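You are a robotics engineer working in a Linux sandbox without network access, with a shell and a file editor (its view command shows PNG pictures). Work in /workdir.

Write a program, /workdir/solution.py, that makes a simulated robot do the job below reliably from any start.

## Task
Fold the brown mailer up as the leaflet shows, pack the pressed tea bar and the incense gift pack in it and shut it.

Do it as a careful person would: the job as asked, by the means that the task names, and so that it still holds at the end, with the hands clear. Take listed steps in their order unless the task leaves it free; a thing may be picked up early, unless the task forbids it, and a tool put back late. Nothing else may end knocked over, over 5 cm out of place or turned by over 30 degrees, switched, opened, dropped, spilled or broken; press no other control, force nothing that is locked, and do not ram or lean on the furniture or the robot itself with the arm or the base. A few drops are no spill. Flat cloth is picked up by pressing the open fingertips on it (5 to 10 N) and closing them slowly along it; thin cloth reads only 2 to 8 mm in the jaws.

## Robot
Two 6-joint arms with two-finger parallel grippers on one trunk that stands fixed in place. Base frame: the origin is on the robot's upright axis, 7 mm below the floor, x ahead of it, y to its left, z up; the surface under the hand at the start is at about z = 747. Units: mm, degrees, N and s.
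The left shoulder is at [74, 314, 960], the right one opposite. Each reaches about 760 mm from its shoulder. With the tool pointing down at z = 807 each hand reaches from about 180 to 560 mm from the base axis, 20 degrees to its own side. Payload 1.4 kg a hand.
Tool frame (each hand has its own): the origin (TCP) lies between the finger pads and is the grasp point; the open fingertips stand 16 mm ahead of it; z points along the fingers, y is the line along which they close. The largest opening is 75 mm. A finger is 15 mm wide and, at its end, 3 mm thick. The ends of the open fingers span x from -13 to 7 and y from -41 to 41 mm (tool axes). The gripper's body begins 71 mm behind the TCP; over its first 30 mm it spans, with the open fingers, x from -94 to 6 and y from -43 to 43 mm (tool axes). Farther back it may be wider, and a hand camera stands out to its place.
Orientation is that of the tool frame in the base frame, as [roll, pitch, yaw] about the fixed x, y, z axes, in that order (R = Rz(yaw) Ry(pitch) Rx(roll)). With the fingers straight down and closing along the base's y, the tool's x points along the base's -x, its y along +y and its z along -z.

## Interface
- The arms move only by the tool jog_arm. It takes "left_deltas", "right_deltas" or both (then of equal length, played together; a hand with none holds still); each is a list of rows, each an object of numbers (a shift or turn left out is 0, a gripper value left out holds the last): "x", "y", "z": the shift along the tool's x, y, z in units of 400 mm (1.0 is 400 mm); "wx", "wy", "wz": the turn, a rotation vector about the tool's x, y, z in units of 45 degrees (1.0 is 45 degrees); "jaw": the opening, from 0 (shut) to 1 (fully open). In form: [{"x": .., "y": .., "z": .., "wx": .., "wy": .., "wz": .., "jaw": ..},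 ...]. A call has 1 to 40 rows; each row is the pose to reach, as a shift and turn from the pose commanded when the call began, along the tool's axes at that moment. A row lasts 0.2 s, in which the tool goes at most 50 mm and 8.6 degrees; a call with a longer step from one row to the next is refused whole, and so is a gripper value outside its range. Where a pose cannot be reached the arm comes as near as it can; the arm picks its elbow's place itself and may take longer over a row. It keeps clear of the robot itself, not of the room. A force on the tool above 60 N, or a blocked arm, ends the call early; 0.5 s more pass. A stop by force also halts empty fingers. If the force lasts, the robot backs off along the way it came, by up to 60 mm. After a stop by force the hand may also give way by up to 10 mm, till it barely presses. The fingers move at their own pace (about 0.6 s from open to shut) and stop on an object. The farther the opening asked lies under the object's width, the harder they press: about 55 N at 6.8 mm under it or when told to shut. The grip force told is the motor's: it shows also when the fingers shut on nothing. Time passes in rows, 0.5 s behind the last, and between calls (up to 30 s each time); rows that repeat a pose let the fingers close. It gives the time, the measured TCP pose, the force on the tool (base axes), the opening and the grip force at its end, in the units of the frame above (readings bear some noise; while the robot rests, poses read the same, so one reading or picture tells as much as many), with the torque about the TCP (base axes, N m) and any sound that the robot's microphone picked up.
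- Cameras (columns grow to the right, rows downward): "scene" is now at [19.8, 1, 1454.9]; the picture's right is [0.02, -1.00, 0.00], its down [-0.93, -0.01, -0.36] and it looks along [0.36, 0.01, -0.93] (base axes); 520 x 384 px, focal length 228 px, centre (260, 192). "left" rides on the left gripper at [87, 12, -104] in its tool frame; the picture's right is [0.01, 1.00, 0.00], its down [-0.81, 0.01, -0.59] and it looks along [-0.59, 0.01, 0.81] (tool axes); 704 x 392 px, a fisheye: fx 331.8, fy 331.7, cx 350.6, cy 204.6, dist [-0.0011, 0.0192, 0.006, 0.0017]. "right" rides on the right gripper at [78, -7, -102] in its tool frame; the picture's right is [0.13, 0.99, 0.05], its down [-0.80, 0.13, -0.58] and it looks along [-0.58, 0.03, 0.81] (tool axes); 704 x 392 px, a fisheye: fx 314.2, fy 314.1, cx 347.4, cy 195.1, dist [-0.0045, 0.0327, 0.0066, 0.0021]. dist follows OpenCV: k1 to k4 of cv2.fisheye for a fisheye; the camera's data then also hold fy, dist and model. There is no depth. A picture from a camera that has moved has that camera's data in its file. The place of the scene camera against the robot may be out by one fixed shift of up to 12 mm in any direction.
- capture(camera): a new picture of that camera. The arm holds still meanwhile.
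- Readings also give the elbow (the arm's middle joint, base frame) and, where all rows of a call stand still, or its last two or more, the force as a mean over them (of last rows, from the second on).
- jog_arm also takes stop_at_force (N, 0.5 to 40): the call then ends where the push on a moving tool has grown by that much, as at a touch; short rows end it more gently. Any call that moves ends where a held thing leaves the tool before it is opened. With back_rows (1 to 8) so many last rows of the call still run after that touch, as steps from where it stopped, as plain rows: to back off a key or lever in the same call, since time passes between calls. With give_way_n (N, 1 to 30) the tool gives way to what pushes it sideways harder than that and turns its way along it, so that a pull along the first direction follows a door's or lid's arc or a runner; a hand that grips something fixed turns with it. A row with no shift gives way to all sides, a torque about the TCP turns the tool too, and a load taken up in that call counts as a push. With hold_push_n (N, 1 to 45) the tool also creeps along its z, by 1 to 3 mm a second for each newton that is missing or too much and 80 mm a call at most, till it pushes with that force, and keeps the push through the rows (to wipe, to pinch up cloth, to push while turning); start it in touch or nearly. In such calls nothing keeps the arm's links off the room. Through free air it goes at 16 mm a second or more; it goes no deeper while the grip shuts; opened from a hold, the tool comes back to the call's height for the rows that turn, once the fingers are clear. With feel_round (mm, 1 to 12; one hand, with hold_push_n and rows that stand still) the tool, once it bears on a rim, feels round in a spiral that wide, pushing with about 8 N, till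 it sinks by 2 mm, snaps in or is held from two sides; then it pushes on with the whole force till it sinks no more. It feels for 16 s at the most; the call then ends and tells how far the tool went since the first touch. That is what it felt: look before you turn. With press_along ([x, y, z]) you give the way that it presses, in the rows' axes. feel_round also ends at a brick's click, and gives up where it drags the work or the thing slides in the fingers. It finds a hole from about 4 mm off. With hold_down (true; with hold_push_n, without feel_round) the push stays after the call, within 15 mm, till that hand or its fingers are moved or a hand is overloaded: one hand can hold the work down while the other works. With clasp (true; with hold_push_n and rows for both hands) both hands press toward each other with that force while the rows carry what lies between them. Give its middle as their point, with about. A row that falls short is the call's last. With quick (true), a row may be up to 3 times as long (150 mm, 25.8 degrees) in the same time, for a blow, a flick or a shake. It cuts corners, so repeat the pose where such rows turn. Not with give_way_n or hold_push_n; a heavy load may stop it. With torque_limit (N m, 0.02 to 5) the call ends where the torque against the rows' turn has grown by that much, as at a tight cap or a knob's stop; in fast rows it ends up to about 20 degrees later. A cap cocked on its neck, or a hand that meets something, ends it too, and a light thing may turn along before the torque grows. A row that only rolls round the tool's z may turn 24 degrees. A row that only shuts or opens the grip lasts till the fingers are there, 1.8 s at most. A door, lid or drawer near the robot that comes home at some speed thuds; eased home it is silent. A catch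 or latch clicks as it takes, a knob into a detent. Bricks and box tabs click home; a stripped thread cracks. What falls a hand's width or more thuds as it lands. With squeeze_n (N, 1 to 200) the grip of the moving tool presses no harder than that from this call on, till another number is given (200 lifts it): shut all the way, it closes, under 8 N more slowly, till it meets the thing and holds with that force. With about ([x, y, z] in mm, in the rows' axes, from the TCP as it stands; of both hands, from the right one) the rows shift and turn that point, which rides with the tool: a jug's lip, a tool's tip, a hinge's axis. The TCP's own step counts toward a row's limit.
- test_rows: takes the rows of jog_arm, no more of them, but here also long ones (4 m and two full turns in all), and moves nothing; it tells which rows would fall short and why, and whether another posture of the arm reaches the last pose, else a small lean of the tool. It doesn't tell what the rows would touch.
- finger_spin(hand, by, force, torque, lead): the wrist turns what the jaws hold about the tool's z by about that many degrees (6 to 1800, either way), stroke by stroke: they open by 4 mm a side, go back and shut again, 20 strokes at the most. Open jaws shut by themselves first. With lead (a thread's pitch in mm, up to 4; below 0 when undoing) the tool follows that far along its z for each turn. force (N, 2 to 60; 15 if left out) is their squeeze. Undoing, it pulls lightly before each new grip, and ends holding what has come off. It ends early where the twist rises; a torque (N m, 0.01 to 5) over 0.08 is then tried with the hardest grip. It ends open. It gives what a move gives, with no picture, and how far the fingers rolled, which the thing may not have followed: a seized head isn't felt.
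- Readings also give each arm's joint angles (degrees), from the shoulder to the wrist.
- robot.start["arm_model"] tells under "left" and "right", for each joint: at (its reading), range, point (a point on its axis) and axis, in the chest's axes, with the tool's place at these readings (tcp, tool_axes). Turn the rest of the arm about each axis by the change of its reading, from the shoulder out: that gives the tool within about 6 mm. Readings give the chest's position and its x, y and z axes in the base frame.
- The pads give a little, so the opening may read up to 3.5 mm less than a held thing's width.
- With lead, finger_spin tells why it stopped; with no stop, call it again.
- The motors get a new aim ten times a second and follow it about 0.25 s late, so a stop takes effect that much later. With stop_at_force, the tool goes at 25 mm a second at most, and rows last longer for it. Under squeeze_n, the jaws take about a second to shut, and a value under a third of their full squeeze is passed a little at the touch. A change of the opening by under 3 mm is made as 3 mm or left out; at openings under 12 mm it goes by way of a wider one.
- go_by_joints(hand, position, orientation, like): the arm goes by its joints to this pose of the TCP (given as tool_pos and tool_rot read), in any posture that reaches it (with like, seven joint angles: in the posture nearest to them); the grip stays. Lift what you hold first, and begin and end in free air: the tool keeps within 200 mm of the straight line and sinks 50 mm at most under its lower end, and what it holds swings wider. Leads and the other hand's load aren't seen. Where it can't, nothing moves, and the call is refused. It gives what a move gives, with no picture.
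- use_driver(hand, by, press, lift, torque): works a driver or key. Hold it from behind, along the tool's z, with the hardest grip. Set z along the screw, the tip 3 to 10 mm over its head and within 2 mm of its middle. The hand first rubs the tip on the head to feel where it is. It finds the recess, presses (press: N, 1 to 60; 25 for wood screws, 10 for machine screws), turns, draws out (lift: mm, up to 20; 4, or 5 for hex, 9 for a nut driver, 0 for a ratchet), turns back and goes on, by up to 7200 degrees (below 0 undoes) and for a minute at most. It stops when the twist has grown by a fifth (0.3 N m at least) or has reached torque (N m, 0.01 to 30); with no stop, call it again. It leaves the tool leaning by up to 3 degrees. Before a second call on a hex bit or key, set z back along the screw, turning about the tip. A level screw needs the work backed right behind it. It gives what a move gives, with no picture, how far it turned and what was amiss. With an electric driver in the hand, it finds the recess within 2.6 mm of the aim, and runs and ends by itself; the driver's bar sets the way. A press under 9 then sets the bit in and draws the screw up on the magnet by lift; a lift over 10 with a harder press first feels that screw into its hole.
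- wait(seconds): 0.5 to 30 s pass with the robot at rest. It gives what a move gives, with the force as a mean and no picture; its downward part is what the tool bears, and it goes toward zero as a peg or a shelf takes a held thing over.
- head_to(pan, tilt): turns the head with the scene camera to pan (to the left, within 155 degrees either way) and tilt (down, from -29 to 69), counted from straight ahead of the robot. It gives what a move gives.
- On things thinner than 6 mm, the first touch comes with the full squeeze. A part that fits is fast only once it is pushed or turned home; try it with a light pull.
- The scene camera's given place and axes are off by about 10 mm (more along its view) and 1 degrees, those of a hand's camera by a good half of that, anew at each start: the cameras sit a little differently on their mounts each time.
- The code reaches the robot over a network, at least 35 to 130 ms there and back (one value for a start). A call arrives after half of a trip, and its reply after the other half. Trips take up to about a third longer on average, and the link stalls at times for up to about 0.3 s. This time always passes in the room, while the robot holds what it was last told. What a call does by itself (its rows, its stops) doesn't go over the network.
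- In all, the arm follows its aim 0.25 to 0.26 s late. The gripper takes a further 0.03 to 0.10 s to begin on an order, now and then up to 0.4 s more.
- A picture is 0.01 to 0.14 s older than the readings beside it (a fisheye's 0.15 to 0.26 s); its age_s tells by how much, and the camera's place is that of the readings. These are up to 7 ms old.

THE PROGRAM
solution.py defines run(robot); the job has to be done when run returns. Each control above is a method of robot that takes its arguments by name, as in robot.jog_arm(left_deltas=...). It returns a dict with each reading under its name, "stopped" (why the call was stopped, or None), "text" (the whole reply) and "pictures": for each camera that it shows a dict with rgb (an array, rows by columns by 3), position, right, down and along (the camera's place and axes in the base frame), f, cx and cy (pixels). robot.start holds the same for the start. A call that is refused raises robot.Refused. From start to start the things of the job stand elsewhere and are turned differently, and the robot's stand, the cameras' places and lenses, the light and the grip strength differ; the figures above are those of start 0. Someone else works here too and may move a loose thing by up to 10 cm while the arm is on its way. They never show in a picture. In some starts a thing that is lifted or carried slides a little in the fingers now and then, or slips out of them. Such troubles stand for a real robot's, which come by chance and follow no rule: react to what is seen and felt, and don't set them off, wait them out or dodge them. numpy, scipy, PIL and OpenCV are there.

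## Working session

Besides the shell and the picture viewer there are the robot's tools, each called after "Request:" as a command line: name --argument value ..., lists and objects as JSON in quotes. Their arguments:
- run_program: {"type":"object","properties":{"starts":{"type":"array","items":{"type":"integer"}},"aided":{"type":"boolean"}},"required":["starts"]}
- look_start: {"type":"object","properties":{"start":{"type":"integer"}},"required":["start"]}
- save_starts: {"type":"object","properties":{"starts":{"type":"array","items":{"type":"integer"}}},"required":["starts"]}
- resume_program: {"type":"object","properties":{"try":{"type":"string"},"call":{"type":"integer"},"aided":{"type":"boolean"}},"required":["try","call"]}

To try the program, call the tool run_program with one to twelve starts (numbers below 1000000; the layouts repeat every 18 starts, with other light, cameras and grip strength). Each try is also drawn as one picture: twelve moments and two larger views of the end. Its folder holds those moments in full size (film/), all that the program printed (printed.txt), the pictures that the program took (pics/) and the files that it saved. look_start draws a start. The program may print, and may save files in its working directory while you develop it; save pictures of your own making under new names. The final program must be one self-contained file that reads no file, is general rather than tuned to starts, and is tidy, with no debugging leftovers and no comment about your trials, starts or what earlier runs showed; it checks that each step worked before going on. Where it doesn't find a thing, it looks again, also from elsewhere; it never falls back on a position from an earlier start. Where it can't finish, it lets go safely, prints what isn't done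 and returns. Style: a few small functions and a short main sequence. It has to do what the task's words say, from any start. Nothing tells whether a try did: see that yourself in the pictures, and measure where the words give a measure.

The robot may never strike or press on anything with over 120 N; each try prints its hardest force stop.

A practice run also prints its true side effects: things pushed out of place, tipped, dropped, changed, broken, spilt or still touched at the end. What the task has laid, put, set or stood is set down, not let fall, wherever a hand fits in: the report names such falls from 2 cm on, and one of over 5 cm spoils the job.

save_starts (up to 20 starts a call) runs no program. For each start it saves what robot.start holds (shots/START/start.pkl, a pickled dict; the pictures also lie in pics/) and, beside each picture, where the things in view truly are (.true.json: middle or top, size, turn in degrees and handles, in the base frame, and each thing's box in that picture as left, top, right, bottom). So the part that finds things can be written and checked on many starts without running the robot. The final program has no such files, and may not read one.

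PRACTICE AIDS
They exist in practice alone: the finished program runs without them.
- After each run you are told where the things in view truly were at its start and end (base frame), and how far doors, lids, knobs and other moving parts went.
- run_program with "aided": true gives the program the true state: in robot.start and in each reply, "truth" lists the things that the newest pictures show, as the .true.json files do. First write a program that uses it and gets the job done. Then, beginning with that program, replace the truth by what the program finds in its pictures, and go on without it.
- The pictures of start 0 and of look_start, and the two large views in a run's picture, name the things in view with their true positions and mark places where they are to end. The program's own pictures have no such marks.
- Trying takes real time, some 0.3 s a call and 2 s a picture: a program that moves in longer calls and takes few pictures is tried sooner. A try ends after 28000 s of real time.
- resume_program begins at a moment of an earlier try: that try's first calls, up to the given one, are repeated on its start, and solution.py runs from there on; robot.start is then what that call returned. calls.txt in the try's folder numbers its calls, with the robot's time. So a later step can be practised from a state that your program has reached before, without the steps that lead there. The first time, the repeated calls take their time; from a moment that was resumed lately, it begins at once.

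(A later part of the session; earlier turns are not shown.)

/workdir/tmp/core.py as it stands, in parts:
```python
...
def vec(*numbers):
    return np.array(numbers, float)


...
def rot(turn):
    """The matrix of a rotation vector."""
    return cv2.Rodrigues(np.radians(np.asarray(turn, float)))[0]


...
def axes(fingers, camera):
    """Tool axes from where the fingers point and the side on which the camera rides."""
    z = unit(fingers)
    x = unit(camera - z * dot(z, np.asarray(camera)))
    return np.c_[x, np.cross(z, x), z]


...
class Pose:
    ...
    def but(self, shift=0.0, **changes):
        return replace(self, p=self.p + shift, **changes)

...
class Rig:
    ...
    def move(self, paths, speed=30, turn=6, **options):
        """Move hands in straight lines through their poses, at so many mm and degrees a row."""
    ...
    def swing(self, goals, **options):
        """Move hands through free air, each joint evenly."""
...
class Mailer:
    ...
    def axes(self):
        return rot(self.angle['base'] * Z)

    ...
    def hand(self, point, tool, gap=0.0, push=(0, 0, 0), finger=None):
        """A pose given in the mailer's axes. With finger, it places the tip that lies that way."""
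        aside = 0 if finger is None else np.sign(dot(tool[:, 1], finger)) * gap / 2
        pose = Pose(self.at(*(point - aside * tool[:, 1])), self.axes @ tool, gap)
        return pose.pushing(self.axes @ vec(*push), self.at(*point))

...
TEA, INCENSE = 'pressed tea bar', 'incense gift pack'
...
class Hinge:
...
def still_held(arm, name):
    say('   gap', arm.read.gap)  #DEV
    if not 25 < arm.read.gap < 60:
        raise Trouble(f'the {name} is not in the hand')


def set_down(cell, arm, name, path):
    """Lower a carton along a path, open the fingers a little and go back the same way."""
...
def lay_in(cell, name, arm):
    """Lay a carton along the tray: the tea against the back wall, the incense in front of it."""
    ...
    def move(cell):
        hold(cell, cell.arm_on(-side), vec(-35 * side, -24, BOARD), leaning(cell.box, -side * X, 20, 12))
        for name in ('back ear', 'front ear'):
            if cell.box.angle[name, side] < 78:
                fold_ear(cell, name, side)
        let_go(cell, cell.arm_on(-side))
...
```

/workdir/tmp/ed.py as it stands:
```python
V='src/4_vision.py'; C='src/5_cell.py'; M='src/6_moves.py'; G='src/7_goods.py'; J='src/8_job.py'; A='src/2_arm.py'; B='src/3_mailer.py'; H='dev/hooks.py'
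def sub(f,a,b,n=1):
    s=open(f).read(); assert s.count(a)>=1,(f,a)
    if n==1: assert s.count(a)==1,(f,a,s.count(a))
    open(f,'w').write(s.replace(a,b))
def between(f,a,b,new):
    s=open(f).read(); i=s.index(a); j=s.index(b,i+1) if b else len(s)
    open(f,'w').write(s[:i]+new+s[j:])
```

```bash
cd /workdir && python3 - <<'E'
import sys; sys.path.insert(0,'tmp')
from ed import *
between(G,"def over_tray",None,'''def lay_in(cell, name, arm):
    """Lay a carton along the tray: the tea against the back wall, the incense in front of it."""
    box, width = cell.box, arm.read.gap
    forward, path = ((12, ((-8, 98), (0, 50), (34 - width / 2, 12))) if name == TEA else
                     (-2, ((-24, 90), (-24, 60), (-3.5 - width / 2, 9))))

    def at(v, z, aside=-15):
        return box.hand(vec(-arm.side * aside, v, z), rot(forward * X) @ axes(-Z, -arm.side * X))
    cell.swing({arm: at(path[0][0], 35, 210)})
    still_held(arm, name)
    cell.move({arm: [at(*path[0], 200), at(*path[0])]}, speed=20)
    set_down(cell, arm, name, [at(*point) for point in path])
    if name == TEA:
        shift = ((16 - width, 80), (22 - width, 11), (51 - width, 11), (16 - width, 85))
        cell.move({arm: [at(*point) for point in shift]}, speed=8)
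    cell.move({arm: arm.aim.but(box.axes @ vec(-200 * arm.side, -20, 20))})
''')
E
./mk full; ./dd "[3,5]" "[10,11]"
```

```text
LAYOUT 3
    shove right [224.  30.   0.] [-1. -0. -0.] 95 14.833333333333334
   blank leaflet:17(r[ 332 -414  891] f0 swing)
   carry margin:-3(r[337 104 815] f0 move)
LAYOUT 5
LAYOUT 10
LAYOUT 11
   pick margin:-3(r[ 587 -379  754] f0 move)
```

Request:
run_program --starts '[0,6,3,11,4,8]' --aided true

```text
start 0: the program ran to its end; ended at 1327 s after 585 calls; force stops 0; side effects: none; picture: runs/055_start0/film.png
truly, at the start (base frame, mm): brown mailer middle [326.0, 63.0, 749.0], turned -89.0 degrees; pressed tea bar middle [373.0, 350.0, 755.0], turned -83.0 degrees; brown mailer inside top [330.0, 63.0, 750.0], turned -89.0 degrees; incense gift pack middle [337.0, -251.0, 755.0], turned 53.0 degrees; brown mailer right front ear middle [247.0, -58.0, 749.0], turned to -0.0 degrees (shut 90.0, open 0.0); brown mailer right wall top middle [330.0, -98.0, 749.0], turned to 0.0 degrees (shut 90.0, open 0.0); brown mailer right outer wall middle [329.0, -65.0, 749.0], turned to -0.0 degrees (shut 90.0, open 0.0); brown mailer right inner wall middle [331.0, -130.0, 749.0], turned to 0.0 degrees (shut 90.0, open 0.0); brown mailer front wall middle [243.0, 61.0, 749.0], turned to 0.0 degrees (shut 90.0, open 0.0); brown mailer right back ear middle [411.0, -54.0, 749.0], turned to 0.0 degrees (shut 90.0, open 0.0); brown mailer back wall middle [410.0, 65.0, 749.0], turned to -0.0 degrees (shut 90.0, open 0.0); brown mailer right lid wing middle [495.0, -42.0, 749.0], turned to 0.0 degrees (shut 90.0, open 0.0); brown mailer left front ear middle [242.0, 180.0, 749.0], turned to -0.0 degrees (shut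 90.0, open 0.0); brown mailer left inner wall middle [322.0, 256.0, 749.0], turned to 0.0 degrees (shut 90.0, open 0.0); brown mailer lid middle [492.0, 67.0, 749.0], turned to -0.0 degrees (shut 90.0, open 0.0); brown mailer left outer wall middle [323.0, 191.0, 749.0], turned to -0.0 degrees (shut 90.0, open 0.0)
truly, at the end (base frame, mm): brown mailer right wall top middle [393.0, -102.0, 808.0], turned to 89.6 degrees (shut 90.0, open 0.0); brown mailer left wall top middle [391.0, 89.0, 808.0], turned to 90.0 degrees (shut 90.0, open 0.0); brown mailer right outer wall middle [393.0, -105.0, 778.0], turned to 89.5 degrees (shut 90.0, open 0.0); brown mailer right inner wall middle [392.0, -98.0, 779.0], turned to 89.7 degrees (shut 90.0, open 0.0); brown mailer right lid wing middle [393.0, -94.0, 784.0], turned to 89.1 degrees (shut 90.0, open 0.0); brown mailer left outer wall middle [391.0, 92.0, 778.0], turned to 89.5 degrees (shut 90.0, open 0.0); brown mailer left inner wall middle [391.0, 85.0, 779.0], turned to 89.3 degrees (shut 90.0, open 0.0); brown mailer left lid wing middle [392.0, 81.0, 784.0], turned to 89.9 degrees (shut 90.0, open 0.0); brown mailer front wall middle [338.0, -7.0, 778.0], turned to 89.2 degrees (shut 90.0, open 0.0)
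truly, parts that move: brown mailer right front ear turns from 90 (shut) to 0 (open) degrees: -0 at the start, -5.9 to 152.6 on the way, 89.5 at the end; brown mailer right wall top turns from 90 (shut) to 0 (open) degrees: 0 at the start, 0 to 99 on the way, 89.6 at the end; brown mailer right outer wall turns from 90 (shut) to 0 (open) degrees: -0 at the start, -0 to 92.8 on the way, 89.5 at the end; brown mailer right inner wall turns from 90 (shut) to 0 (open) degrees: 0 at the start, 0 to 110.5 on the way, 89.7 at the end; brown mailer front wall turns from 90 (shut) to 0 (open) degrees: 0 at the start, 0 to 138.9 on the way, 89.2 at the end; brown mailer right back ear turns from 90 (shut) to 0 (open) degrees: 0 at the start, 0 to 139.8 on the way, 89.5 at the end; brown mailer back wall turns from 90 (shut) to 0 (open) degrees: -0 at the start, -0 to 128.8 on the way, 91.2 at the end; brown mailer right lid wing turns from 90 (shut) to 0 (open) degrees: 0 at the start, 0 to 149.9 on the way, 89.1 at the end

start 6: the program ran to its end; ended at 1441 s after 625 calls; force stops 0; side effects: none; picture: runs/055_start6/film.png
truly, at the start (base frame, mm): brown mailer middle [414.0, -38.0, 744.0], turned 109.0 degrees; pressed tea bar middle [328.0, -416.0, 751.0], turned 93.0 degrees; brown mailer inside top [411.0, -40.0, 745.0], turned 109.0 degrees; incense gift pack middle [479.0, 216.0, 751.0], turned -154.0 degrees; brown mailer left lid wing middle [293.0, -195.0, 744.0], turned to 0.0 degrees (shut 90.0, open 0.0); brown mailer left back ear middle [375.0, -177.0, 744.0], turned to 0.0 degrees (shut 90.0, open 0.0); brown mailer lid middle [258.0, -92.0, 744.0], turned to -0.0 degrees (shut 90.0, open 0.0); brown mailer left wall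 top middle [467.0, -191.0, 744.0], turned to 0.0 degrees (shut 90.0, open 0.0); brown mailer left outer wall middle [456.0, -159.0, 744.0], turned to -0.0 degrees (shut 90.0, open 0.0); brown mailer left inner wall middle [477.0, -221.0, 744.0], turned to 0.0 degrees (shut 90.0, open 0.0); brown mailer back wall middle [335.0, -66.0, 744.0], turned to -0.0 degrees (shut 90.0, open 0.0); brown mailer tuck flap middle [184.0, -118.0, 744.0], turned to -0.0 degrees (shut 90.0, open 0.0); brown mailer left front ear middle [531.0, -124.0, 744.0], turned to -0.0 degrees (shut 90.0, open 0.0); leaflet middle [637.0, -280.0, 875.0], turned -114.0 degrees; brown mailer right lid wing middle [222.0, 10.0, 744.0], turned to 0.0 degrees (shut 90.0, open 0.0); brown mailer right back ear middle [298.0, 47.0, 744.0], turned to 0.0 degrees (shut 90.0, open 0.0)
truly, at the end (base frame, mm): brown mailer left wall top middle [377.0, 105.0, 803.0], turned to 90.5 degrees (shut 90.0, open 0.0); brown mailer right wall top middle [374.0, -86.0, 803.0], turned to 90.1 degrees (shut 90.0, open 0.0); brown mailer left outer wall middle [377.0, 108.0, 774.0], turned to 89.5 degrees (shut 90.0, open 0.0); brown mailer left inner wall middle [377.0, 101.0, 774.0], turned to 88.8 degrees (shut 90.0, open 0.0); brown mailer left lid wing middle [377.0, 96.0, 779.0], turned to 91.4 degrees (shut 90.0, open 0.0); brown mailer right outer wall middle [374.0, -89.0, 774.0], turned to 89.5 degrees (shut 90.0, open 0.0); brown mailer right inner wall middle [374.0, -82.0, 774.0], turned to 89.2 degrees (shut 90.0, open 0.0); brown mailer right lid wing middle [375.0, -78.0, 779.0], turned to 89.0 degrees (shut 90.0, open 0.0); leaflet middle [637.0, -280.0, 875.0], turned -114.0 degrees; brown mailer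 front wall middle [321.0, 10.0, 773.0], turned to 89.2 degrees (shut 90.0, open 0.0); brown mailer lid middle [376.0, 9.0, 801.0], turned to 91.3 degrees (shut 90.0, open 0.0)
truly, parts that move: brown mailer left lid wing turns from 90 (shut) to 0 (open) degrees: 0 at the start, 0 to 152.8 on the way, 91.4 at the end; brown mailer left back ear turns from 90 (shut) to 0 (open) degrees: 0 at the start, -0.1 to 140.7 on the way, 89.5 at the end; brown mailer lid turns from 90 (shut) to 0 (open) degrees: -0 at the start, -6.6 to 91.3 on the way, 91.3 at the end; brown mailer left wall top turns from 90 (shut) to 0 (open) degrees: 0 at the start, 0 to 99.4 on the way, 90.5 at the end; brown mailer left outer wall turns from 90 (shut) to 0 (open) degrees: -0 at the start, -0 to 90.9 on the way, 89.5 at the end; brown mailer left inner wall turns from 90 (shut) to 0 (open) degrees: 0 at the start, 0 to 110.3 on the way, 88.8 at the end; brown mailer back wall turns from 90 (shut) to 0 (open) degrees: -0 at the start, -0 to 134.3 on the way, 91.2 at the end; brown mailer tuck flap turns from 90 (shut) to 0 (open) degrees: -0 at the start, -0 to 115.5 on the way, 88.3 at the end
Backing off: a hand fell short

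start 3: the program ran to its end; ended at 335 s after 180 calls; force stops 0; side effects: none; picture: runs/055_start3/film.png
truly, at the start (base frame, mm): brown mailer middle [305.0, -127.0, 742.0], turned -110.0 degrees; pressed tea bar middle [335.0, -452.0, 749.0], turned -140.0 degrees; brown mailer inside top [309.0, -129.0, 744.0], turned -110.0 degrees; incense gift pack middle [317.0, 190.0, 750.0], turned 128.0 degrees; brown mailer left front ear middle [267.0, 12.0, 742.0], turned to -0.0 degrees (shut 90.0, open 0.0); brown mailer left outer wall middle [348.0, -7.0, 742.0], turned to -0.0 degrees (shut 90.0, open 0.0); brown mailer left wall top middle [359.0, 24.0, 742.0], turned to 0.0 degrees (shut 90.0, open 0.0); brown mailer right inner wall middle [240.0, -309.0, 742.0], turned to 0.0 degrees (shut 90.0, open 0.0); brown mailer right wall top middle [251.0, -279.0, 742.0], turned to 0.0 degrees (shut 90.0, open 0.0); brown mailer left inner wall middle [370.0, 55.0, 742.0], turned to 0.0 degrees (shut 90.0, open 0.0); brown mailer right outer wall middle [262.0, -248.0, 742.0], turned to -0.0 degrees (shut 90.0, open 0.0); brown mailer right back ear middle [343.0, -267.0, 742.0], turned to 0.0 degrees (shut 90.0, open 0.0); brown mailer front wall middle [227.0, -99.0, 742.0], turned to 0.0 degrees (shut 90.0, open 0.0); brown mailer right front ear middle [188.0, -211.0, 742.0], turned to -0.0 degrees (shut 90.0, open 0.0); brown mailer left back ear middle [422.0, -43.0, 742.0], turned to 0.0 degrees (shut 90.0, open 0.0); brown mailer right lid wing middle [425.0, -285.0, 742.0], turned to 0.0 degrees (shut 90.0, open 0.0)
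truly, at the end (base frame, mm): brown mailer middle [343.0, -161.0, 742.0], turned -124.0 degrees; pressed tea bar middle [335.0, -452.0, 749.0], turned -140.0 degrees; brown mailer inside top [346.0, -164.0, 744.0], turned -124.0 degrees; incense gift pack middle [390.0, 406.0, 750.0], turned -179.0 degrees; brown mailer left front ear middle [345.0, -19.0, 755.0], turned to 0.0 degrees (shut 90.0, open 0.0); brown mailer left inner wall middle [452.0, -2.0, 743.0], turned to 0.0 degrees (shut 90.0, open 0.0); brown mailer right lid wing middle [419.0, -345.0, 742.0], turned to 0.0 degrees (shut 90.0, open 0.0); brown mailer right back ear middle [344.0, -306.0, 742.0], turned to 0.1 degrees (shut 90.0, open 0.0); brown mailer left wall top middle [434.0, -28.0, 742.0], turned to -0.0 degrees (shut 90.0, open 0.0); brown mailer right inner wall middle [234.0, -321.0, 742.0], turned to 0.0 degrees (shut 90.0, open 0.0); brown mailer left outer wall middle [415.0, -56.0, 742.0], turned to 0.2 degrees (shut 90.0, open 0.0); brown mailer right wall top middle [252.0, -294.0, 742.0], turned to 0.0 degrees (shut 90.0, open 0.0); brown mailer right outer wall middle [271.0, -267.0, 742.0], turned to 0.1 degrees (shut 90.0, open 0.0); brown mailer front wall middle [277.0, -116.0, 756.0], turned to 27.2 degrees (shut 90.0, open 0.0); brown mailer left back ear middle [478.0, -110.0, 742.0], turned to 0.3 degrees (shut 90.0, open 0.0); brown mailer lid middle [480.0, -255.0, 742.0], turned to 0.0 degrees (shut 90.0, open 0.0)
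truly, parts that move: brown mailer left front ear turns from 90 (shut) to 0 (open) degrees: -0 at the start, -0 to -0 on the way, 0 at the end; brown mailer left outer wall turns from 90 (shut) to 0 (open) degrees: -0 at the start, -0 to 0.3 on the way, 0.2 at the end; brown mailer left wall top turns from 90 (shut) to 0 (open) degrees: 0 at the start, 0 to 0 on the way, -0 at the end; brown mailer right inner wall turns from 90 (shut) to 0 (open) degrees: 0 at the start, 0 to 0 on the way, 0 at the end; brown mailer right wall top turns from 90 (shut) to 0 (open) degrees: 0 at the start, 0 to 0 on the way, 0 at the end; brown mailer left inner wall turns from 90 (shut) to 0 (open) degrees: 0 at the start, 0 to 0 on the way, 0 at the end; brown mailer right outer wall turns from 90 (shut) to 0 (open) degrees: -0 at the start, -0 to 0.1 on the way, 0.1 at the end; brown mailer right back ear turns from 90 (shut) to 0 (open) degrees: 0 at the start, 0 to 0.1 on the way, 0.1 at the end
Backing off: a hand fell short
Backing off: a hand fell short
Backing off: a hand fell short
Backing off: a hand fell short

start 11: the program ran to its end; ended at 1140 s after 495 calls; force stops 0; side effects: gift incense broken; picture: runs/055_start11/film.png
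truly, at the start (base frame, mm): brown mailer middle [386.0, -73.0, 741.0], turned -76.0 degrees; pressed tea bar middle [614.0, -383.0, 748.0], turned -92.0 degrees; brown mailer inside top [390.0, -72.0, 742.0], turned -76.0 degrees; incense gift pack middle [452.0, 282.0, 748.0], turned 163.0 degrees; brown mailer right front ear middle [336.0, -209.0, 741.0], turned to -0.0 degrees (shut 90.0, open 0.0); brown mailer right inner wall middle [434.0, -261.0, 741.0], turned to 0.0 degrees (shut 90.0, open 0.0); brown mailer right wall top middle [426.0, -229.0, 741.0], turned to 0.0 degrees (shut 90.0, open 0.0); brown mailer left inner wall middle [338.0, 114.0, 741.0], turned to 0.0 degrees (shut 90.0, open 0.0); brown mailer right outer wall middle [418.0, -197.0, 741.0], turned to -0.0 degrees (shut 90.0, open 0.0); brown mailer left wall top middle [346.0, 82.0, 741.0], turned to 0.0 degrees (shut 90.0, open 0.0)
truly, at the end (base frame, mm): brown mailer middle [349.0, 182.0, 795.0], turned -128.0 degrees; pressed tea bar middle [420.0, -40.0, 748.0], turned 92.0 degrees; brown mailer inside top [350.0, 181.0, 791.0], turned -128.0 degrees; incense gift pack middle [382.0, 405.0, 748.0], turned -180.0 degrees; brown mailer right wall top middle [336.0, 71.0, 795.0], turned to 90.5 degrees (shut 90.0, open 0.0); brown mailer right outer wall middle [311.0, 87.0, 795.0], turned to 89.5 degrees (shut 90.0, open 0.0); brown mailer right lid wing middle [369.0, 28.0, 742.0], turned to 1.1 degrees (shut 90.0, open 0.0); brown mailer front wall middle [372.0, 164.0, 849.0], turned to 89.5 degrees (shut 90.0, open 0.0); brown mailer tuck flap middle [497.0, 65.0, 749.0], turned to 14.9 degrees (shut 90.0, open 0.0); brown mailer lid middle [436.0, 113.0, 741.0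], turned to 0.8 degrees (shut 90.0, open 0.0); brown mailer back wall middle [372.0, 164.0, 741.0], turned to 90.1 degrees (shut 90.0, open 0.0); brown mailer left wall top middle [455.0, 220.0, 795.0], turned to 90.2 degrees (shut 90.0, open 0.0); brown mailer left inner wall middle [429.0, 235.0, 795.0], turned to 89.1 degrees (shut 90.0, open 0.0); brown mailer left outer wall middle [434.0, 241.0, 795.0], turned to 89.5 degrees (shut 90.0, open 0.0); brown mailer left lid wing middle [504.0, 198.0, 742.0], turned to 0.3 degrees (shut 90.0, open 0.0)
truly, parts that move: brown mailer right front ear turns from 90 (shut) to 0 (open) degrees: -0 at the start, -8.3 to 146.5 on the way, 90 at the end; brown mailer right inner wall turns from 90 (shut) to 0 (open) degrees: 0 at the start, 0 to 111.3 on the way, 88.8 at the end; brown mailer right wall top turns from 90 (shut) to 0 (open) degrees: 0 at the start, 0 to 91.6 on the way, 90.5 at the end; brown mailer left inner wall turns from 90 (shut) to 0 (open) degrees: 0 at the start, 0 to 109.8 on the way, 89.1 at the end; brown mailer right outer wall turns from 90 (shut) to 0 (open) degrees: -0 at the start, -0 to 92.4 on the way, 89.5 at the end; brown mailer left wall top turns from 90 (shut) to 0 (open) degrees: 0 at the start, 0 to 99.5 on the way, 90.2 at the end; brown mailer front wall turns from 90 (shut) to 0 (open) degrees: -0 at the start, -0 to 140.4 on the way, 89.5 at the end; brown mailer right back ear turns from 90 (shut) to 0 (open) degrees: 0 at the start, -0.1 to 142.5 on the way, 90 at the end
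Backing off: the mailer has moved

start 4: the program ran to its end; ended at 1347 s after 587 calls; force stops 0; side effects: none; picture: runs/055_start4/film.png
truly, at the start (base frame, mm): brown mailer middle [379.0, 63.0, 745.0], turned -4.0 degrees; pressed tea bar middle [388.0, -111.0, 751.0], turned -11.0 degrees; brown mailer inside top [379.0, 67.0, 746.0], turned -4.0 degrees; incense gift pack middle [397.0, 395.0, 751.0], turned 4.0 degrees; brown mailer left lid wing middle [283.0, 236.0, 745.0], turned to 0.0 degrees (shut 90.0, open 0.0); brown mailer lid middle [391.0, 228.0, 745.0], turned to -0.0 degrees (shut 90.0, open 0.0); brown mailer left back ear middle [267.0, 153.0, 745.0], turned to 0.0 degrees (shut 90.0, open 0.0); brown mailer tuck flap middle [396.0, 306.0, 745.0], turned to -0.0 degrees (shut 90.0, open 0.0); brown mailer back wall middle [385.0, 146.0, 745.0], turned to -0.0 degrees (shut 90.0, open 0.0); brown mailer left outer wall middle [252.0, 72.0, 745.0], turned to -0.0 degrees (shut 90.0, open 0.0); brown mailer left wall top middle [219.0, 74.0, 745.0], turned to -0.0 degrees (shut 90.0, open 0.0); brown mailer right lid wing middle [499.0, 221.0, 745.0], turned to 0.0 degrees (shut 90.0, open 0.0); brown mailer left inner wall middle [187.0, 77.0, 745.0], turned to -0.0 degrees (shut 90.0, open 0.0); brown mailer right back ear middle [503.0, 136.0, 745.0], turned to 0.0 degrees (shut 90.0, open 0.0); brown mailer left front ear middle [255.0, -11.0, 745.0], turned to -0.0 degrees (shut 90.0, open 0.0); brown mailer front wall middle [373.0, -20.0, 745.0], turned to 0.0 degrees (shut 90.0, open 0.0)
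truly, at the end (base frame, mm): brown mailer right wall top middle [370.0, -97.0, 804.0], turned to 90.4 degrees (shut 90.0, open 0.0); brown mailer right outer wall middle [370.0, -101.0, 774.0], turned to 89.5 degrees (shut 90.0, open 0.0); brown mailer left wall top middle [386.0, 92.0, 804.0], turned to 90.1 degrees (shut 90.0, open 0.0); brown mailer right inner wall middle [371.0, -94.0, 775.0], turned to 89.0 degrees (shut 90.0, open 0.0); brown mailer right lid wing middle [372.0, -89.0, 780.0], turned to 89.3 degrees (shut 90.0, open 0.0); brown mailer left outer wall middle [386.0, 96.0, 774.0], turned to 89.5 degrees (shut 90.0, open 0.0); brown mailer left inner wall middle [386.0, 89.0, 775.0], turned to 89.2 degrees (shut 90.0, open 0.0); brown mailer lid middle [378.0, -2.0, 801.0], turned to 91.3 degrees (shut 90.0, open 0.0)
truly, parts that move: brown mailer left lid wing turns from 90 (shut) to 0 (open) degrees: 0 at the start, 0 to 152 on the way, 90 at the end; brown mailer lid turns from 90 (shut) to 0 (open) degrees: -0 at the start, -6.5 to 91.3 on the way, 91.3 at the end; brown mailer left back ear turns from 90 (shut) to 0 (open) degrees: 0 at the start, -6.6 to 144.9 on the way, 89.5 at the end; brown mailer tuck flap turns from 90 (shut) to 0 (open) degrees: -0 at the start, -0 to 123.3 on the way, 88.3 at the end; brown mailer back wall turns from 90 (shut) to 0 (open) degrees: -0 at the start, -0 to 139 on the way, 91.2 at the end; brown mailer left outer wall turns from 90 (shut) to 0 (open) degrees: -0 at the start, -0 to 90.6 on the way, 89.5 at the end; brown mailer left wall top turns from 90 (shut) to 0 (open) degrees: -0 at the start, -0 to 99.2 on the way, 90.1 at the end; brown mailer right lid wing turns from 90 (shut) to 0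 (open) degrees: 0 at the start, 0 to 149.6 on the way, 89.3 at the end

start 8: the program ran to its end; ended at 1339 s after 592 calls; force stops 0; side effects: none; picture: runs/055_start8/film.png
truly, at the start (base frame, mm): brown mailer middle [322.0, -92.0, 735.0], turned -136.0 degrees; pressed tea bar middle [378.0, -376.0, 742.0], turned -60.0 degrees; brown mailer inside top [325.0, -95.0, 737.0], turned -136.0 degrees; incense gift pack middle [276.0, 143.0, 743.0], turned -17.0 degrees; brown mailer right lid wing middle [359.0, -287.0, 735.0], turned to 0.0 degrees (shut 90.0, open 0.0); brown mailer front wall middle [264.0, -32.0, 735.0], turned to 0.0 degrees (shut 90.0, open 0.0); brown mailer lid middle [437.0, -211.0, 735.0], turned to -0.0 degrees (shut 90.0, open 0.0); brown mailer left front ear middle [350.0, 49.0, 735.0], turned to -0.0 degrees (shut 90.0, open 0.0); brown mailer right back ear middle [294.0, -234.0, 735.0], turned to 0.0 degrees (shut 90.0, open 0.0); brown mailer tuck flap middle [492.0, -267.0, 735.0], turned to -0.0 degrees (shut 90.0, open 0.0); brown mailer back wall middle [380.0, -152.0, 735.0], turned to -0.0 degrees (shut 90.0, open 0.0); brown mailer left outer wall middle [414.0, -3.0, 735.0], turned to -0.0 degrees (shut 90.0, open 0.0); brown mailer right front ear middle [180.0, -115.0, 735.0], turned to -0.0 degrees (shut 90.0, open 0.0); brown mailer left wall top middle [438.0, 20.0, 735.0], turned to 0.0 degrees (shut 90.0, open 0.0); brown mailer right outer wall middle [230.0, -181.0, 735.0], turned to -0.0 degrees (shut 90.0, open 0.0); brown mailer right wall top middle [207.0, -204.0, 735.0], turned to 0.0 degrees (shut 90.0, open 0.0)
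truly, at the end (base frame, mm): brown mailer right wall top middle [377.0, -93.0, 794.0], turned to 90.2 degrees (shut 90.0, open 0.0); brown mailer left wall top middle [388.0, 97.0, 794.0], turned to 94.0 degrees (shut 90.0, open 0.0); brown mailer right outer wall middle [377.0, -97.0, 765.0], turned to 89.5 degrees (shut 90.0, open 0.0); brown mailer left outer wall middle [388.0, 100.0, 765.0], turned to 89.6 degrees (shut 90.0, open 0.0); brown mailer right inner wall middle [377.0, -90.0, 765.0], turned to 89.1 degrees (shut 90.0, open 0.0); brown mailer right lid wing middle [378.0, -84.0, 771.0], turned to 92.0 degrees (shut 90.0, open 0.0); brown mailer left inner wall middle [387.0, 93.0, 765.0], turned to 85.5 degrees (shut 90.0, open 0.0); brown mailer left lid wing middle [388.0, 89.0, 771.0], turned to 88.7 degrees (shut 90.0, open 0.0)
truly, parts that move: brown mailer right lid wing turns from 90 (shut) to 0 (open) degrees: 0 at the start, 0 to 153.8 on the way, 92 at the end; brown mailer front wall turns from 90 (shut) to 0 (open) degrees: 0 at the start, 0 to 138.8 on the way, 89.2 at the end; brown mailer lid turns from 90 (shut) to 0 (open) degrees: -0 at the start, -6.8 to 91.3 on the way, 91.3 at the end; brown mailer left front ear turns from 90 (shut) to 0 (open) degrees: -0 at the start, -5.8 to 151.8 on the way, 90 at the end; brown mailer right back ear turns from 90 (shut) to 0 (open) degrees: 0 at the start, -1.5 to 142.5 on the way, 89.5 at the end; brown mailer tuck flap turns from 90 (shut) to 0 (open) degrees: -0 at the start, -0 to 119.3 on the way, 88.3 at the end; brown mailer back wall turns from 90 (shut) to 0 (open) degrees: -0 at the start, -0 to 135.5 on the way, 91.2 at the end; brown mailer left outer wall turns from 90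 (shut) to 0 (open) degrees: -0 at the start, -0 to 91.1 on the way, 89.6 at the end
```

```bash
cd /workdir; ./oo 055_start3; echo ------; ./oo 055_start11
```

```text
Mon Jan 4 22:12:22 UTC 2027
#### /workdir/runs/055_start3
places [368. 8.] [438. 0.]
cal [-5.8 -1. -2.1] [16] [0.6 0.6 0.7 0.8 0.7 0.6]
> put_aside incense gift pack left 0 @60  look 74 p27 (739, [0, 0, 0]) [299.6 -127.9] -110 err [-5.4 -0.9] 0.1 |
shove left [-190. -51. 0.] [0. 1. 0.] 95 14.8
 look 84 p31 (740, [0, 0, 0]) [339.3 -150.8] -126 err [-5.7 -0.8] -0.7 |
> raise_front @84 pry right [-75. -54. 1.5] [1. 0. 0.] 24.6
push left [-75. -54. 1.5] [1. 0. 0.] 8
111 r[46.8 22.8 0.8] F[-2 0 14] g0.0/38 | right hand out of reach, approached as far as the arm can: row 4 (row 4: the arm would meet the robot's body; short by 19.0 mm and 5.0 degrees)
MISHAP a hand fell short
113 r[47.1 22. 4.6] F[-4 -1 10] g7.0/0 | M(345, -151, 742, -125, 0) right hand out of reach, approached as far as the arm can: row 2 (row 2: the arm would meet the robot's body; short by 9.0 mm and 0.
 look 120 p35 (721, [0, 0, 0]) [338.2 -153.3] -125 err [-5.8 -0.3] -0.5 | F=27
> raise_front @120 pry right [-75. -54. 1.5] [1. 0. 0.] 23.4
push left [-75. -54. 1.5] [1. 0. 0.] 8
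131 r[45.3 21.2 1. ] F[-1 -1 14] g0.0/42 | right hand out of reach, approached as far as the arm can: row 4 (row 4: the arm would meet the robot's body; short by 20.0 mm and 5.0 degrees)
MISHAP a hand fell short
133 r[45.4 21.9 4.8] F[-4 0 9] g7.0/0 | M(344, -155, 742, -125, 0) right hand out of reach, approached as far as the arm can: row 2 (row 2: the arm would meet the robot's body; short by 9.0 mm and 0.0
 look 140 p39 (724, [0, 0, 0]) [337.8 -155.9] -125 err [-6.2 -0.9] -0.3 |
> raise_front @140 pry right [-75. -54. 1.5] [1. 0. 0.] 22.9
push left [-30. -54. 1.5] [1. 0. 0.] 8
151 r[46.1 21.4 0.8] F[-2 -1 14] g0.0/37 | right hand out of reach, approached as far as the arm can: row 4 (row 4: the arm would meet the robot's body; short by 18.0 mm and 4.0 degrees)
MISHAP a hand fell short
153 r[46.9 21.8 4.7] F[-3 0 10] g7.0/0 | M(344, -158, 742, -125, 0) right hand out of reach, approached as far as the arm can: row 2 (row 2: the arm would meet the robot's body; short by 9.0 mm and 0.
 look 160 p43 (722, [0, 0, 0]) [337.4 -159.5] -125 err [-5.6 -0.5] -0.0 |
> raise_front @160 pry right [-75. -54. 1.5] [1. 0. 0.] 22.2
push left [-30. -54. 1.5] [1. 0. 0.] 8
171 r[45.6 21. 0.8] F[-2 -1 14] g0.0/40 | right hand out of reach, approached as far as the arm can: row 4 (row 4: the arm would meet the robot's body; short by 17.0 mm and 4.0 degrees)
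MISHAP a hand fell short
173 r[45.5 21.1 4.6] F[-3 0 10] g7.0/0 | M(343, -160, 742, -124, 0) right hand out of reach, approached as far as the arm can: row 2 (row 2: the arm would meet the robot's body; short by 9.0 mm and 0.
 look 180 p47 (721, [0, 0, 0]) [337.1 -162. ] -125 err [-5.9 -1. ] -0.7 |
Traceback (most recent call last):
 File "solution.py", line 1954, in run
 trial(c)
 ~~~~~^^^
 File "solution.py", line 1996, in trial
 steps(c); c.park(); c.wait(20); snap(c,'s')
 ~~~~~^^^
 File "solution.py", line 1990, in steps
 say('==', name, 't', c.reply['clock']); step(c)
 ~~~~^^^
 File "solution.py", line 1756, in fold_front_and_back
 fold(cell, reach_and_raise, {'front': 62}, slack=16)
 ~~~~^^^^^^^^^^^^^^^^^^^^^^^^^^^^^^^^^^^^^^^^^^^^^^^^
 File "solution.py", line 1739, in fold
 raise Trouble('the card does not stay folded')
<run_path>.Trouble: the card does not stay folded

END 180 | true F=27
------
Mon Jan 4 22:12:22 UTC 2027
#### /workdir/runs/055_start11
places [424. 4.] [438. 0.]
cal [4.1 -1.8 -1.9] [13] [0.5 0.6 1.7 1.1 0.7 0.4]
> put_aside incense gift pack left 0 @56 60 l[-468.6 114.2 4.5] F[-1 -1 -1] g45.8/0 | heard: crack
 look 70 p25 (683, [0, 0, 0]) [391.1 -74.3] -76 err [5.1 -1.3] 0.5 |
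> raise_front @71 pry right [75. -54. 1.5] [-1. 0. 0.] 19.7
push left [-75. -54. 1.5] [-1. 0. 0.] 8
 look 108 p29 (796, [0, 0, 0]) [416.4 -65.9] -88 err [4.4 -0.9] 0.3 | F=34
> raise_front @108 pry right [30. -54. 1.5] [1. 0. 0.] 21.5
push left [-30. -54. 1.5] [-1. 0. 0.] 8
 look 129 p33 (826, [0, 0, 0]) [427.5 -64.4] -93 err [4.5 -0.4] -0.4 | F=49
carry left [-70, -1] 13
 look 143 p37 (709, [0, 9, 0]) [420.4 -8.6] -17 err [5.4 -1.6] 0.4 |
carry right [-25, -1] 4
 look 156 p41 (672, [0, 0, 0]) [425.3 -11.3] -0 err [4.3 -1.3] -0.4 |
> overfold_front @156  look 176 p45 (645, [0, 0, 0]) [426.1 -11.7] -0 err [5.1 -1.7] -0.4 | F=80
> raise_back @177  look 202 p49 (482, [0, 1526, 0]) [424. -19.5] -0 err [2. -0.5] -0.2 Lid=5 Tk=-5 | B=58 Tk=15
> overfold_back @202  look 223 p52 (446, [0, 2029, 0]) [424.2 -23.5] -1 err [3.2 0.5] -0.6 | F=84 B=72
> overfold_back @223  look 245 p55 (488, [0, 2057, 0]) [430.6 -26. ] -1 err [5.6 -0. ] -0.3 Lw=4 | B=78
carry right [25, -1] 11
 look 259 p59 (809, [0, 0, 0]) [383.3 -12.4] -68 err [4.3 -0.4] 0.2 | B=76
carry left [-25, -1] 6
 look 272 p63 (822, [0, 0, 0]) [392.6 1.6] -90 err [4.6 -0.4] 0.1 |
 look 301 p67 (805, [0, 0, 0]) [392.8 1. ] -90 err [4.8 -0. ] 0.3 | F=80 B=68 Rfe=87 Rbe=85
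 look 330 p71 (795, [0, 0, 0]) [394.2 2.3] -90 err [5.2 0.3] 0.2 | F=77 Lfe=90 Lbe=85
> raise_side 1 @331  look 347 p75 (762, [0, 0, 0]) [389.3 5.2] -89 err [5.3 0.2] 0.2 | F=84 Ro=51
> press_ears -1 @349  glance 362 [3.5 -0.2 0. ] -89.7 85.8 80.5
> bend_side 1 @361 > roll_side 1 @368 > sink_tabs 1 @375 376 r[111.5 -9.3 20.3] F[2 -2 7] g11.0/31 | Ri=98.4 Rfe=90 Rt=82.0 Lfe=82 Lbe=75 M(383, -7, 741, -90, 0) heard: click, click
> press_home 1 @383  look 392 p82 (795, [0, 0, 0]) [384.1 -6.6] -91 err [5.1 -0.6] -0.1 | F=89 B=88 Rfe=90 Rbe=89 Ro=90 Rt=90 Ri=89 Lfe=80 Lbe=70
> raise_side -1 @393  look 409 p86 (763, [0, 0, 0]) [385.7 -11.1] -92 err [4.7 -1.1] -0.3 | Lfe=90 Lbe=85 Lo=50
> press_home 1 @411  glance 334 [-0.4 1.9 0. ] -92.4 86.9 87.2
> bend_side -1 @416 > roll_side -1 @422 > sink_tabs -1 @429 431 l[-98.4 -3.5 24.1] F[-3 -2 12] g12.8/32 | Li=93.0 Lt=87.5 heard: click, click
> press_home -1 @437  look 446 p93 (841, [0, 0, 0]) [385.4 -7.5] -92 err [5.4 -0.5] 0.2 | B=89 Lbe=90 Lo=90 Lt=90 Li=89
> draw_near right @450 > lay_in pressed tea bar right @461  NO ESTIMATE 472 100
 look 476 p103 (204, [2333, 3609, 231]) [383.1 213.7] -45 err [30.1 -100.3] 97.8 F=-13 B=-13 Lid=140 Tk=98 Ro=-4 Li=5 |
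packed at [159.9 -120.4 0. ]
carry left [-25, -1] 3
MISHAP the mailer has moved
 NO ESTIMATE 491 108
 look 495 p111 (429, [191, 0, 132]) [398.6 152.2] 50 err [49.6 -29.8] 178.4 F=-11 B=-10 Lid=97 Tk=-20 Ro=4 Rw=5 Lt=7 Li=8 Lw=-8 |
carry left [-25, 1] 0
Traceback (most recent call last):
 File "solution.py", line 1954, in run
 trial(c)
 ~~~~~^^^
 File "solution.py", line 1996, in trial
 steps(c); c.park(); c.wait(20); snap(c,'s')
 ~~~~~^^^
 File "solution.py", line 1990, in steps
 say('==', name, 't', c.reply['clock']); step(c)
 ~~~~^^^
 File "solution.py", line 1857, in <lambda>
 (f'pack the {TEA}', lambda cell: pack(cell, TEA)),
 ~~~~^^^^^^^^^^^
 File "solution.py", line 1814, in pack
 carry(cell, AWAY, slack=1.5)
 ~~~~~^^^^^^^^^^^^^^^^^^^^^^^
 File "solution.py", line 1983, in g
 try: return f(c, *a, **k)
 ~^^^^^^^^^^^^
 File "solution.py", line 1196, in carry
 raise Trouble('the mailer cannot be brought to the work place')
<run_path>.Trouble: the mailer cannot be brought to the work place

END 495 | true F=90 B=90 Tk=15 Rfe=90 Rbe=90 Ro=90 Rt=90 Ri=89 Lfe=90 Lbe=90 Lo=90 Lt=90 Li=89
```

View /workdir/runs/055_start11/film.png

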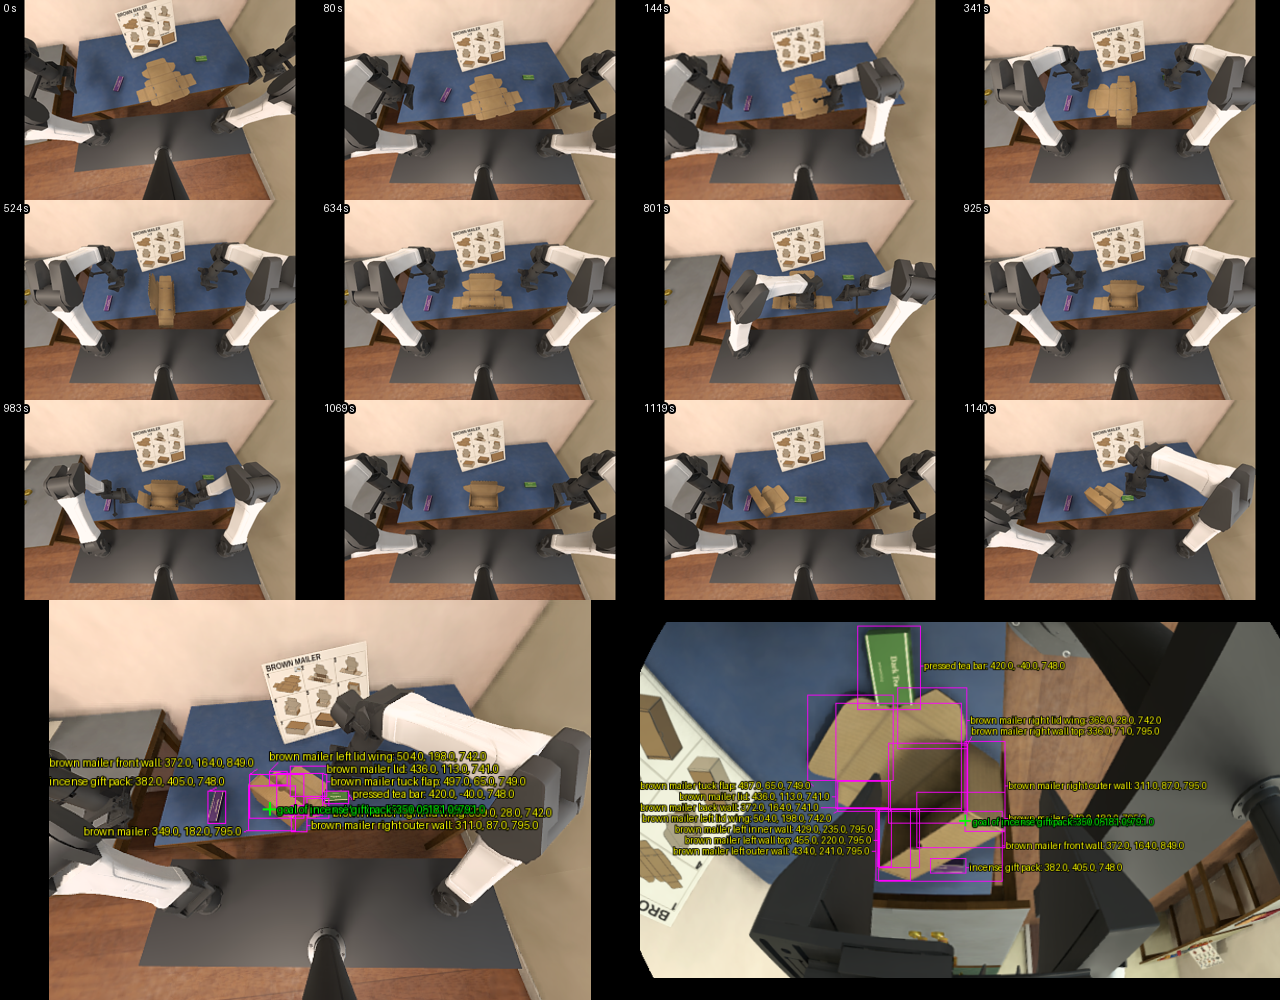

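```bash
cd /workdir && ./a 055_start11 46 64 | cut -c1-220; echo ...; ./a 055_start11 446 472 | cut -c1-220; grep -n "^ *\(5[3-9]\|6[01]\) " runs/055_start11/calls.txt | cut -c1-300
```

```text
46 l[-494.2 -17.1 219.6] F[0 -1 -1] g75.0/0 r[279.3 -218.2 221.8] F[0 1 0] g75.0/0 | 
48 l[-494.2 -17.1 219.6] F[0 -2 -1] g75.0/0 r[279.3 -218.2 221.8] F[0 1 1] g75.0/0 | 
49 l[-494.2 -17.1 219.6] F[0 -2 0] g75.0/0 r[279.3 -218.2 221.8] F[0 1 0] g75.0/0 | 
pick incense gift pack left Good(middle=array([457.3, 285.4, 739.1]), way=array([-1. , 0.3, 0. ]), length=119.31673431396484, width=18.371463775634766) 0 38.2
51 l[-347.3 126.1 86.4] F[-1 -3 0] g75.0/0 | 
 closer Good(middle=array([458.7, 285.4, 739.1]), way=array([-1. , 0.3, 0. ]), length=122.31868743896484, width=33.73968505859375)
53 l[-330.2 155.7 5.5] F[1 0 2] g75.0/0 | 
54 l[-330.7 154.9 3.5] F[0 0 1] g37.8/9 | 
 gap 37.8
 closer Good(middle=array([457.6, 285.5, 739.1]), way=array([-1. , 0.3, 0. ]), length=121.9736557006836, width=30.85337257385254)
56 l[-329.7 156.9 28.8] F[0 0 -2] g37.8/9 |
> put_aside incense gift pack left 0 @56
aside [388. 408. 746.1] [-1. 0. 0.]
58 l[-465.9 120.9 30.6] F[0 3 -2] g37.8/9 |
 gap 37.8
59 l[-468.4 118.3 3.8] F[0 1 2] g37.8/10 |
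 gap 37.8
60 l[-468.6 114.2 4.5] F[-1 -1 -1] g45.8/0 | heard: crack
61 l[-468.8 120.1 32.9] F[1 0 -1] g45.8/0 | 
62 l[-468. 119.3 161.2] F[-1 -1 -2] g45.8/0 r[279.3 -218.2 221.8] F[1 0 2] g75.0/0 | 
63 l[-493.5 -15.6 222.2] F[1 1 1] g74.9/0 r[279.3 -218.2 221.8] F[1 1 0] g75.0/0 | 
...
447 | 
MARK side-1 447
== pack the pressed tea bar t 1051.4
448 l[-279.9 21.5 161.1] F[0 0 -3] g74.6/0 r[280.6 38.9 161.2] F[-1 0 -1] g75.0/0 | 
449 l[-404.2 -149.3 221.6] F[1 1 1] g74.6/0 r[395.6 -122.1 222.6] F[0 2 0] g75.0/0 | 
> draw_near right @450
451 r[370.6 243.4 80.7] F[-1 -1 0] g40.2/0 | 
452 r[369.1 204.3 68.1] F[0 -1 0] g40.2/0 |
453 l[-404.2 -149.3 221.6] F[0 1 1] g74.6/0 r[368.7 203.8 159.8] F[1 -1 -2] g40.2/0 | 
454 l[-404.2 -149.3 221.6] F[-1 2 0] g74.6/0 r[393.9 -125.7 223.3] F[1 3 2] g75.0/0 | 
pick pressed tea bar right Good(middle=array([544.4, -384.6, 739.1]), way=array([0., 1., 0.]), length=86.81309509277344, width=35.29790496826172) 0 23.8
456 r[335.6 173.8 87.4] F[0 -5 0] g75.0/0 | 
 closer Good(middle=array([545.4, -385. , 739.1]), way=array([0., 1., 0.]), length=87.27135467529297, width=44.72148513793945)
458 r[371. 171.1 7.5] F[0 0 2] g75.0/0 | 
459 r[370.7 169.9 3.9] F[0 1 1] g43.5/8 |
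 gap 43.5
 closer Good(middle=array([542.3, -386. , 739.1]), way=array([0.1, 1. , 0. ]), length=88.64533996582031, width=42.26816177368164)
461 r[370.2 168.3 24.5] F[0 -2 -1] g43.5/8 |
> lay_in pressed tea bar right @461
462 r[210. -11. 33.8] F[1 3 -2] g43.5/8 | Rw=2 B=90 M(332, 24, 741, -122, 0)
 gap 43.5
463 r[-16. -8.2 97.6] F[3 -2 -1] g43.4/7 | Lid=2 M(347, 203, 741, -123, 0)
 gap 43.4
464 r[-22.6 19.3 9.3] F[1 0 1] g43.8/9 | Lid=0 M(353, 314, 795, -143, 90)
 gap 43.8
465 r[-18.9 16.7 9.7] F[-2 1 -1] g51.4/0 |
466 r[-14.6 -8.2 97.1] F[0 0 -2] g51.4/0 |
467 r[-14.2 -27.3 82.8] F[0 1 -1] g0.0/39 |
468 r[184.6 -47.5 105.4] F[-1 1 0] g0.0/39 | 
469 l[-281.2 20.3 149. ] F[0 -2 0] g74.6/0 r[279.3 39.7 148.6] F[0 -2 -1] g75.0/0 | 
 NO ESTIMATE 472 100
53:53 85.6 s jog_arm
54:54 89.9 s jog_arm
55:55 90.0 s capture
56:56 91.3 s jog_arm
57:57 91.4 s capture
58:58 92.9 s jog_arm
59:59 94.4 s jog_arm
60:60 96.0 s jog_arm
61:61 97.2 s jog_arm
```

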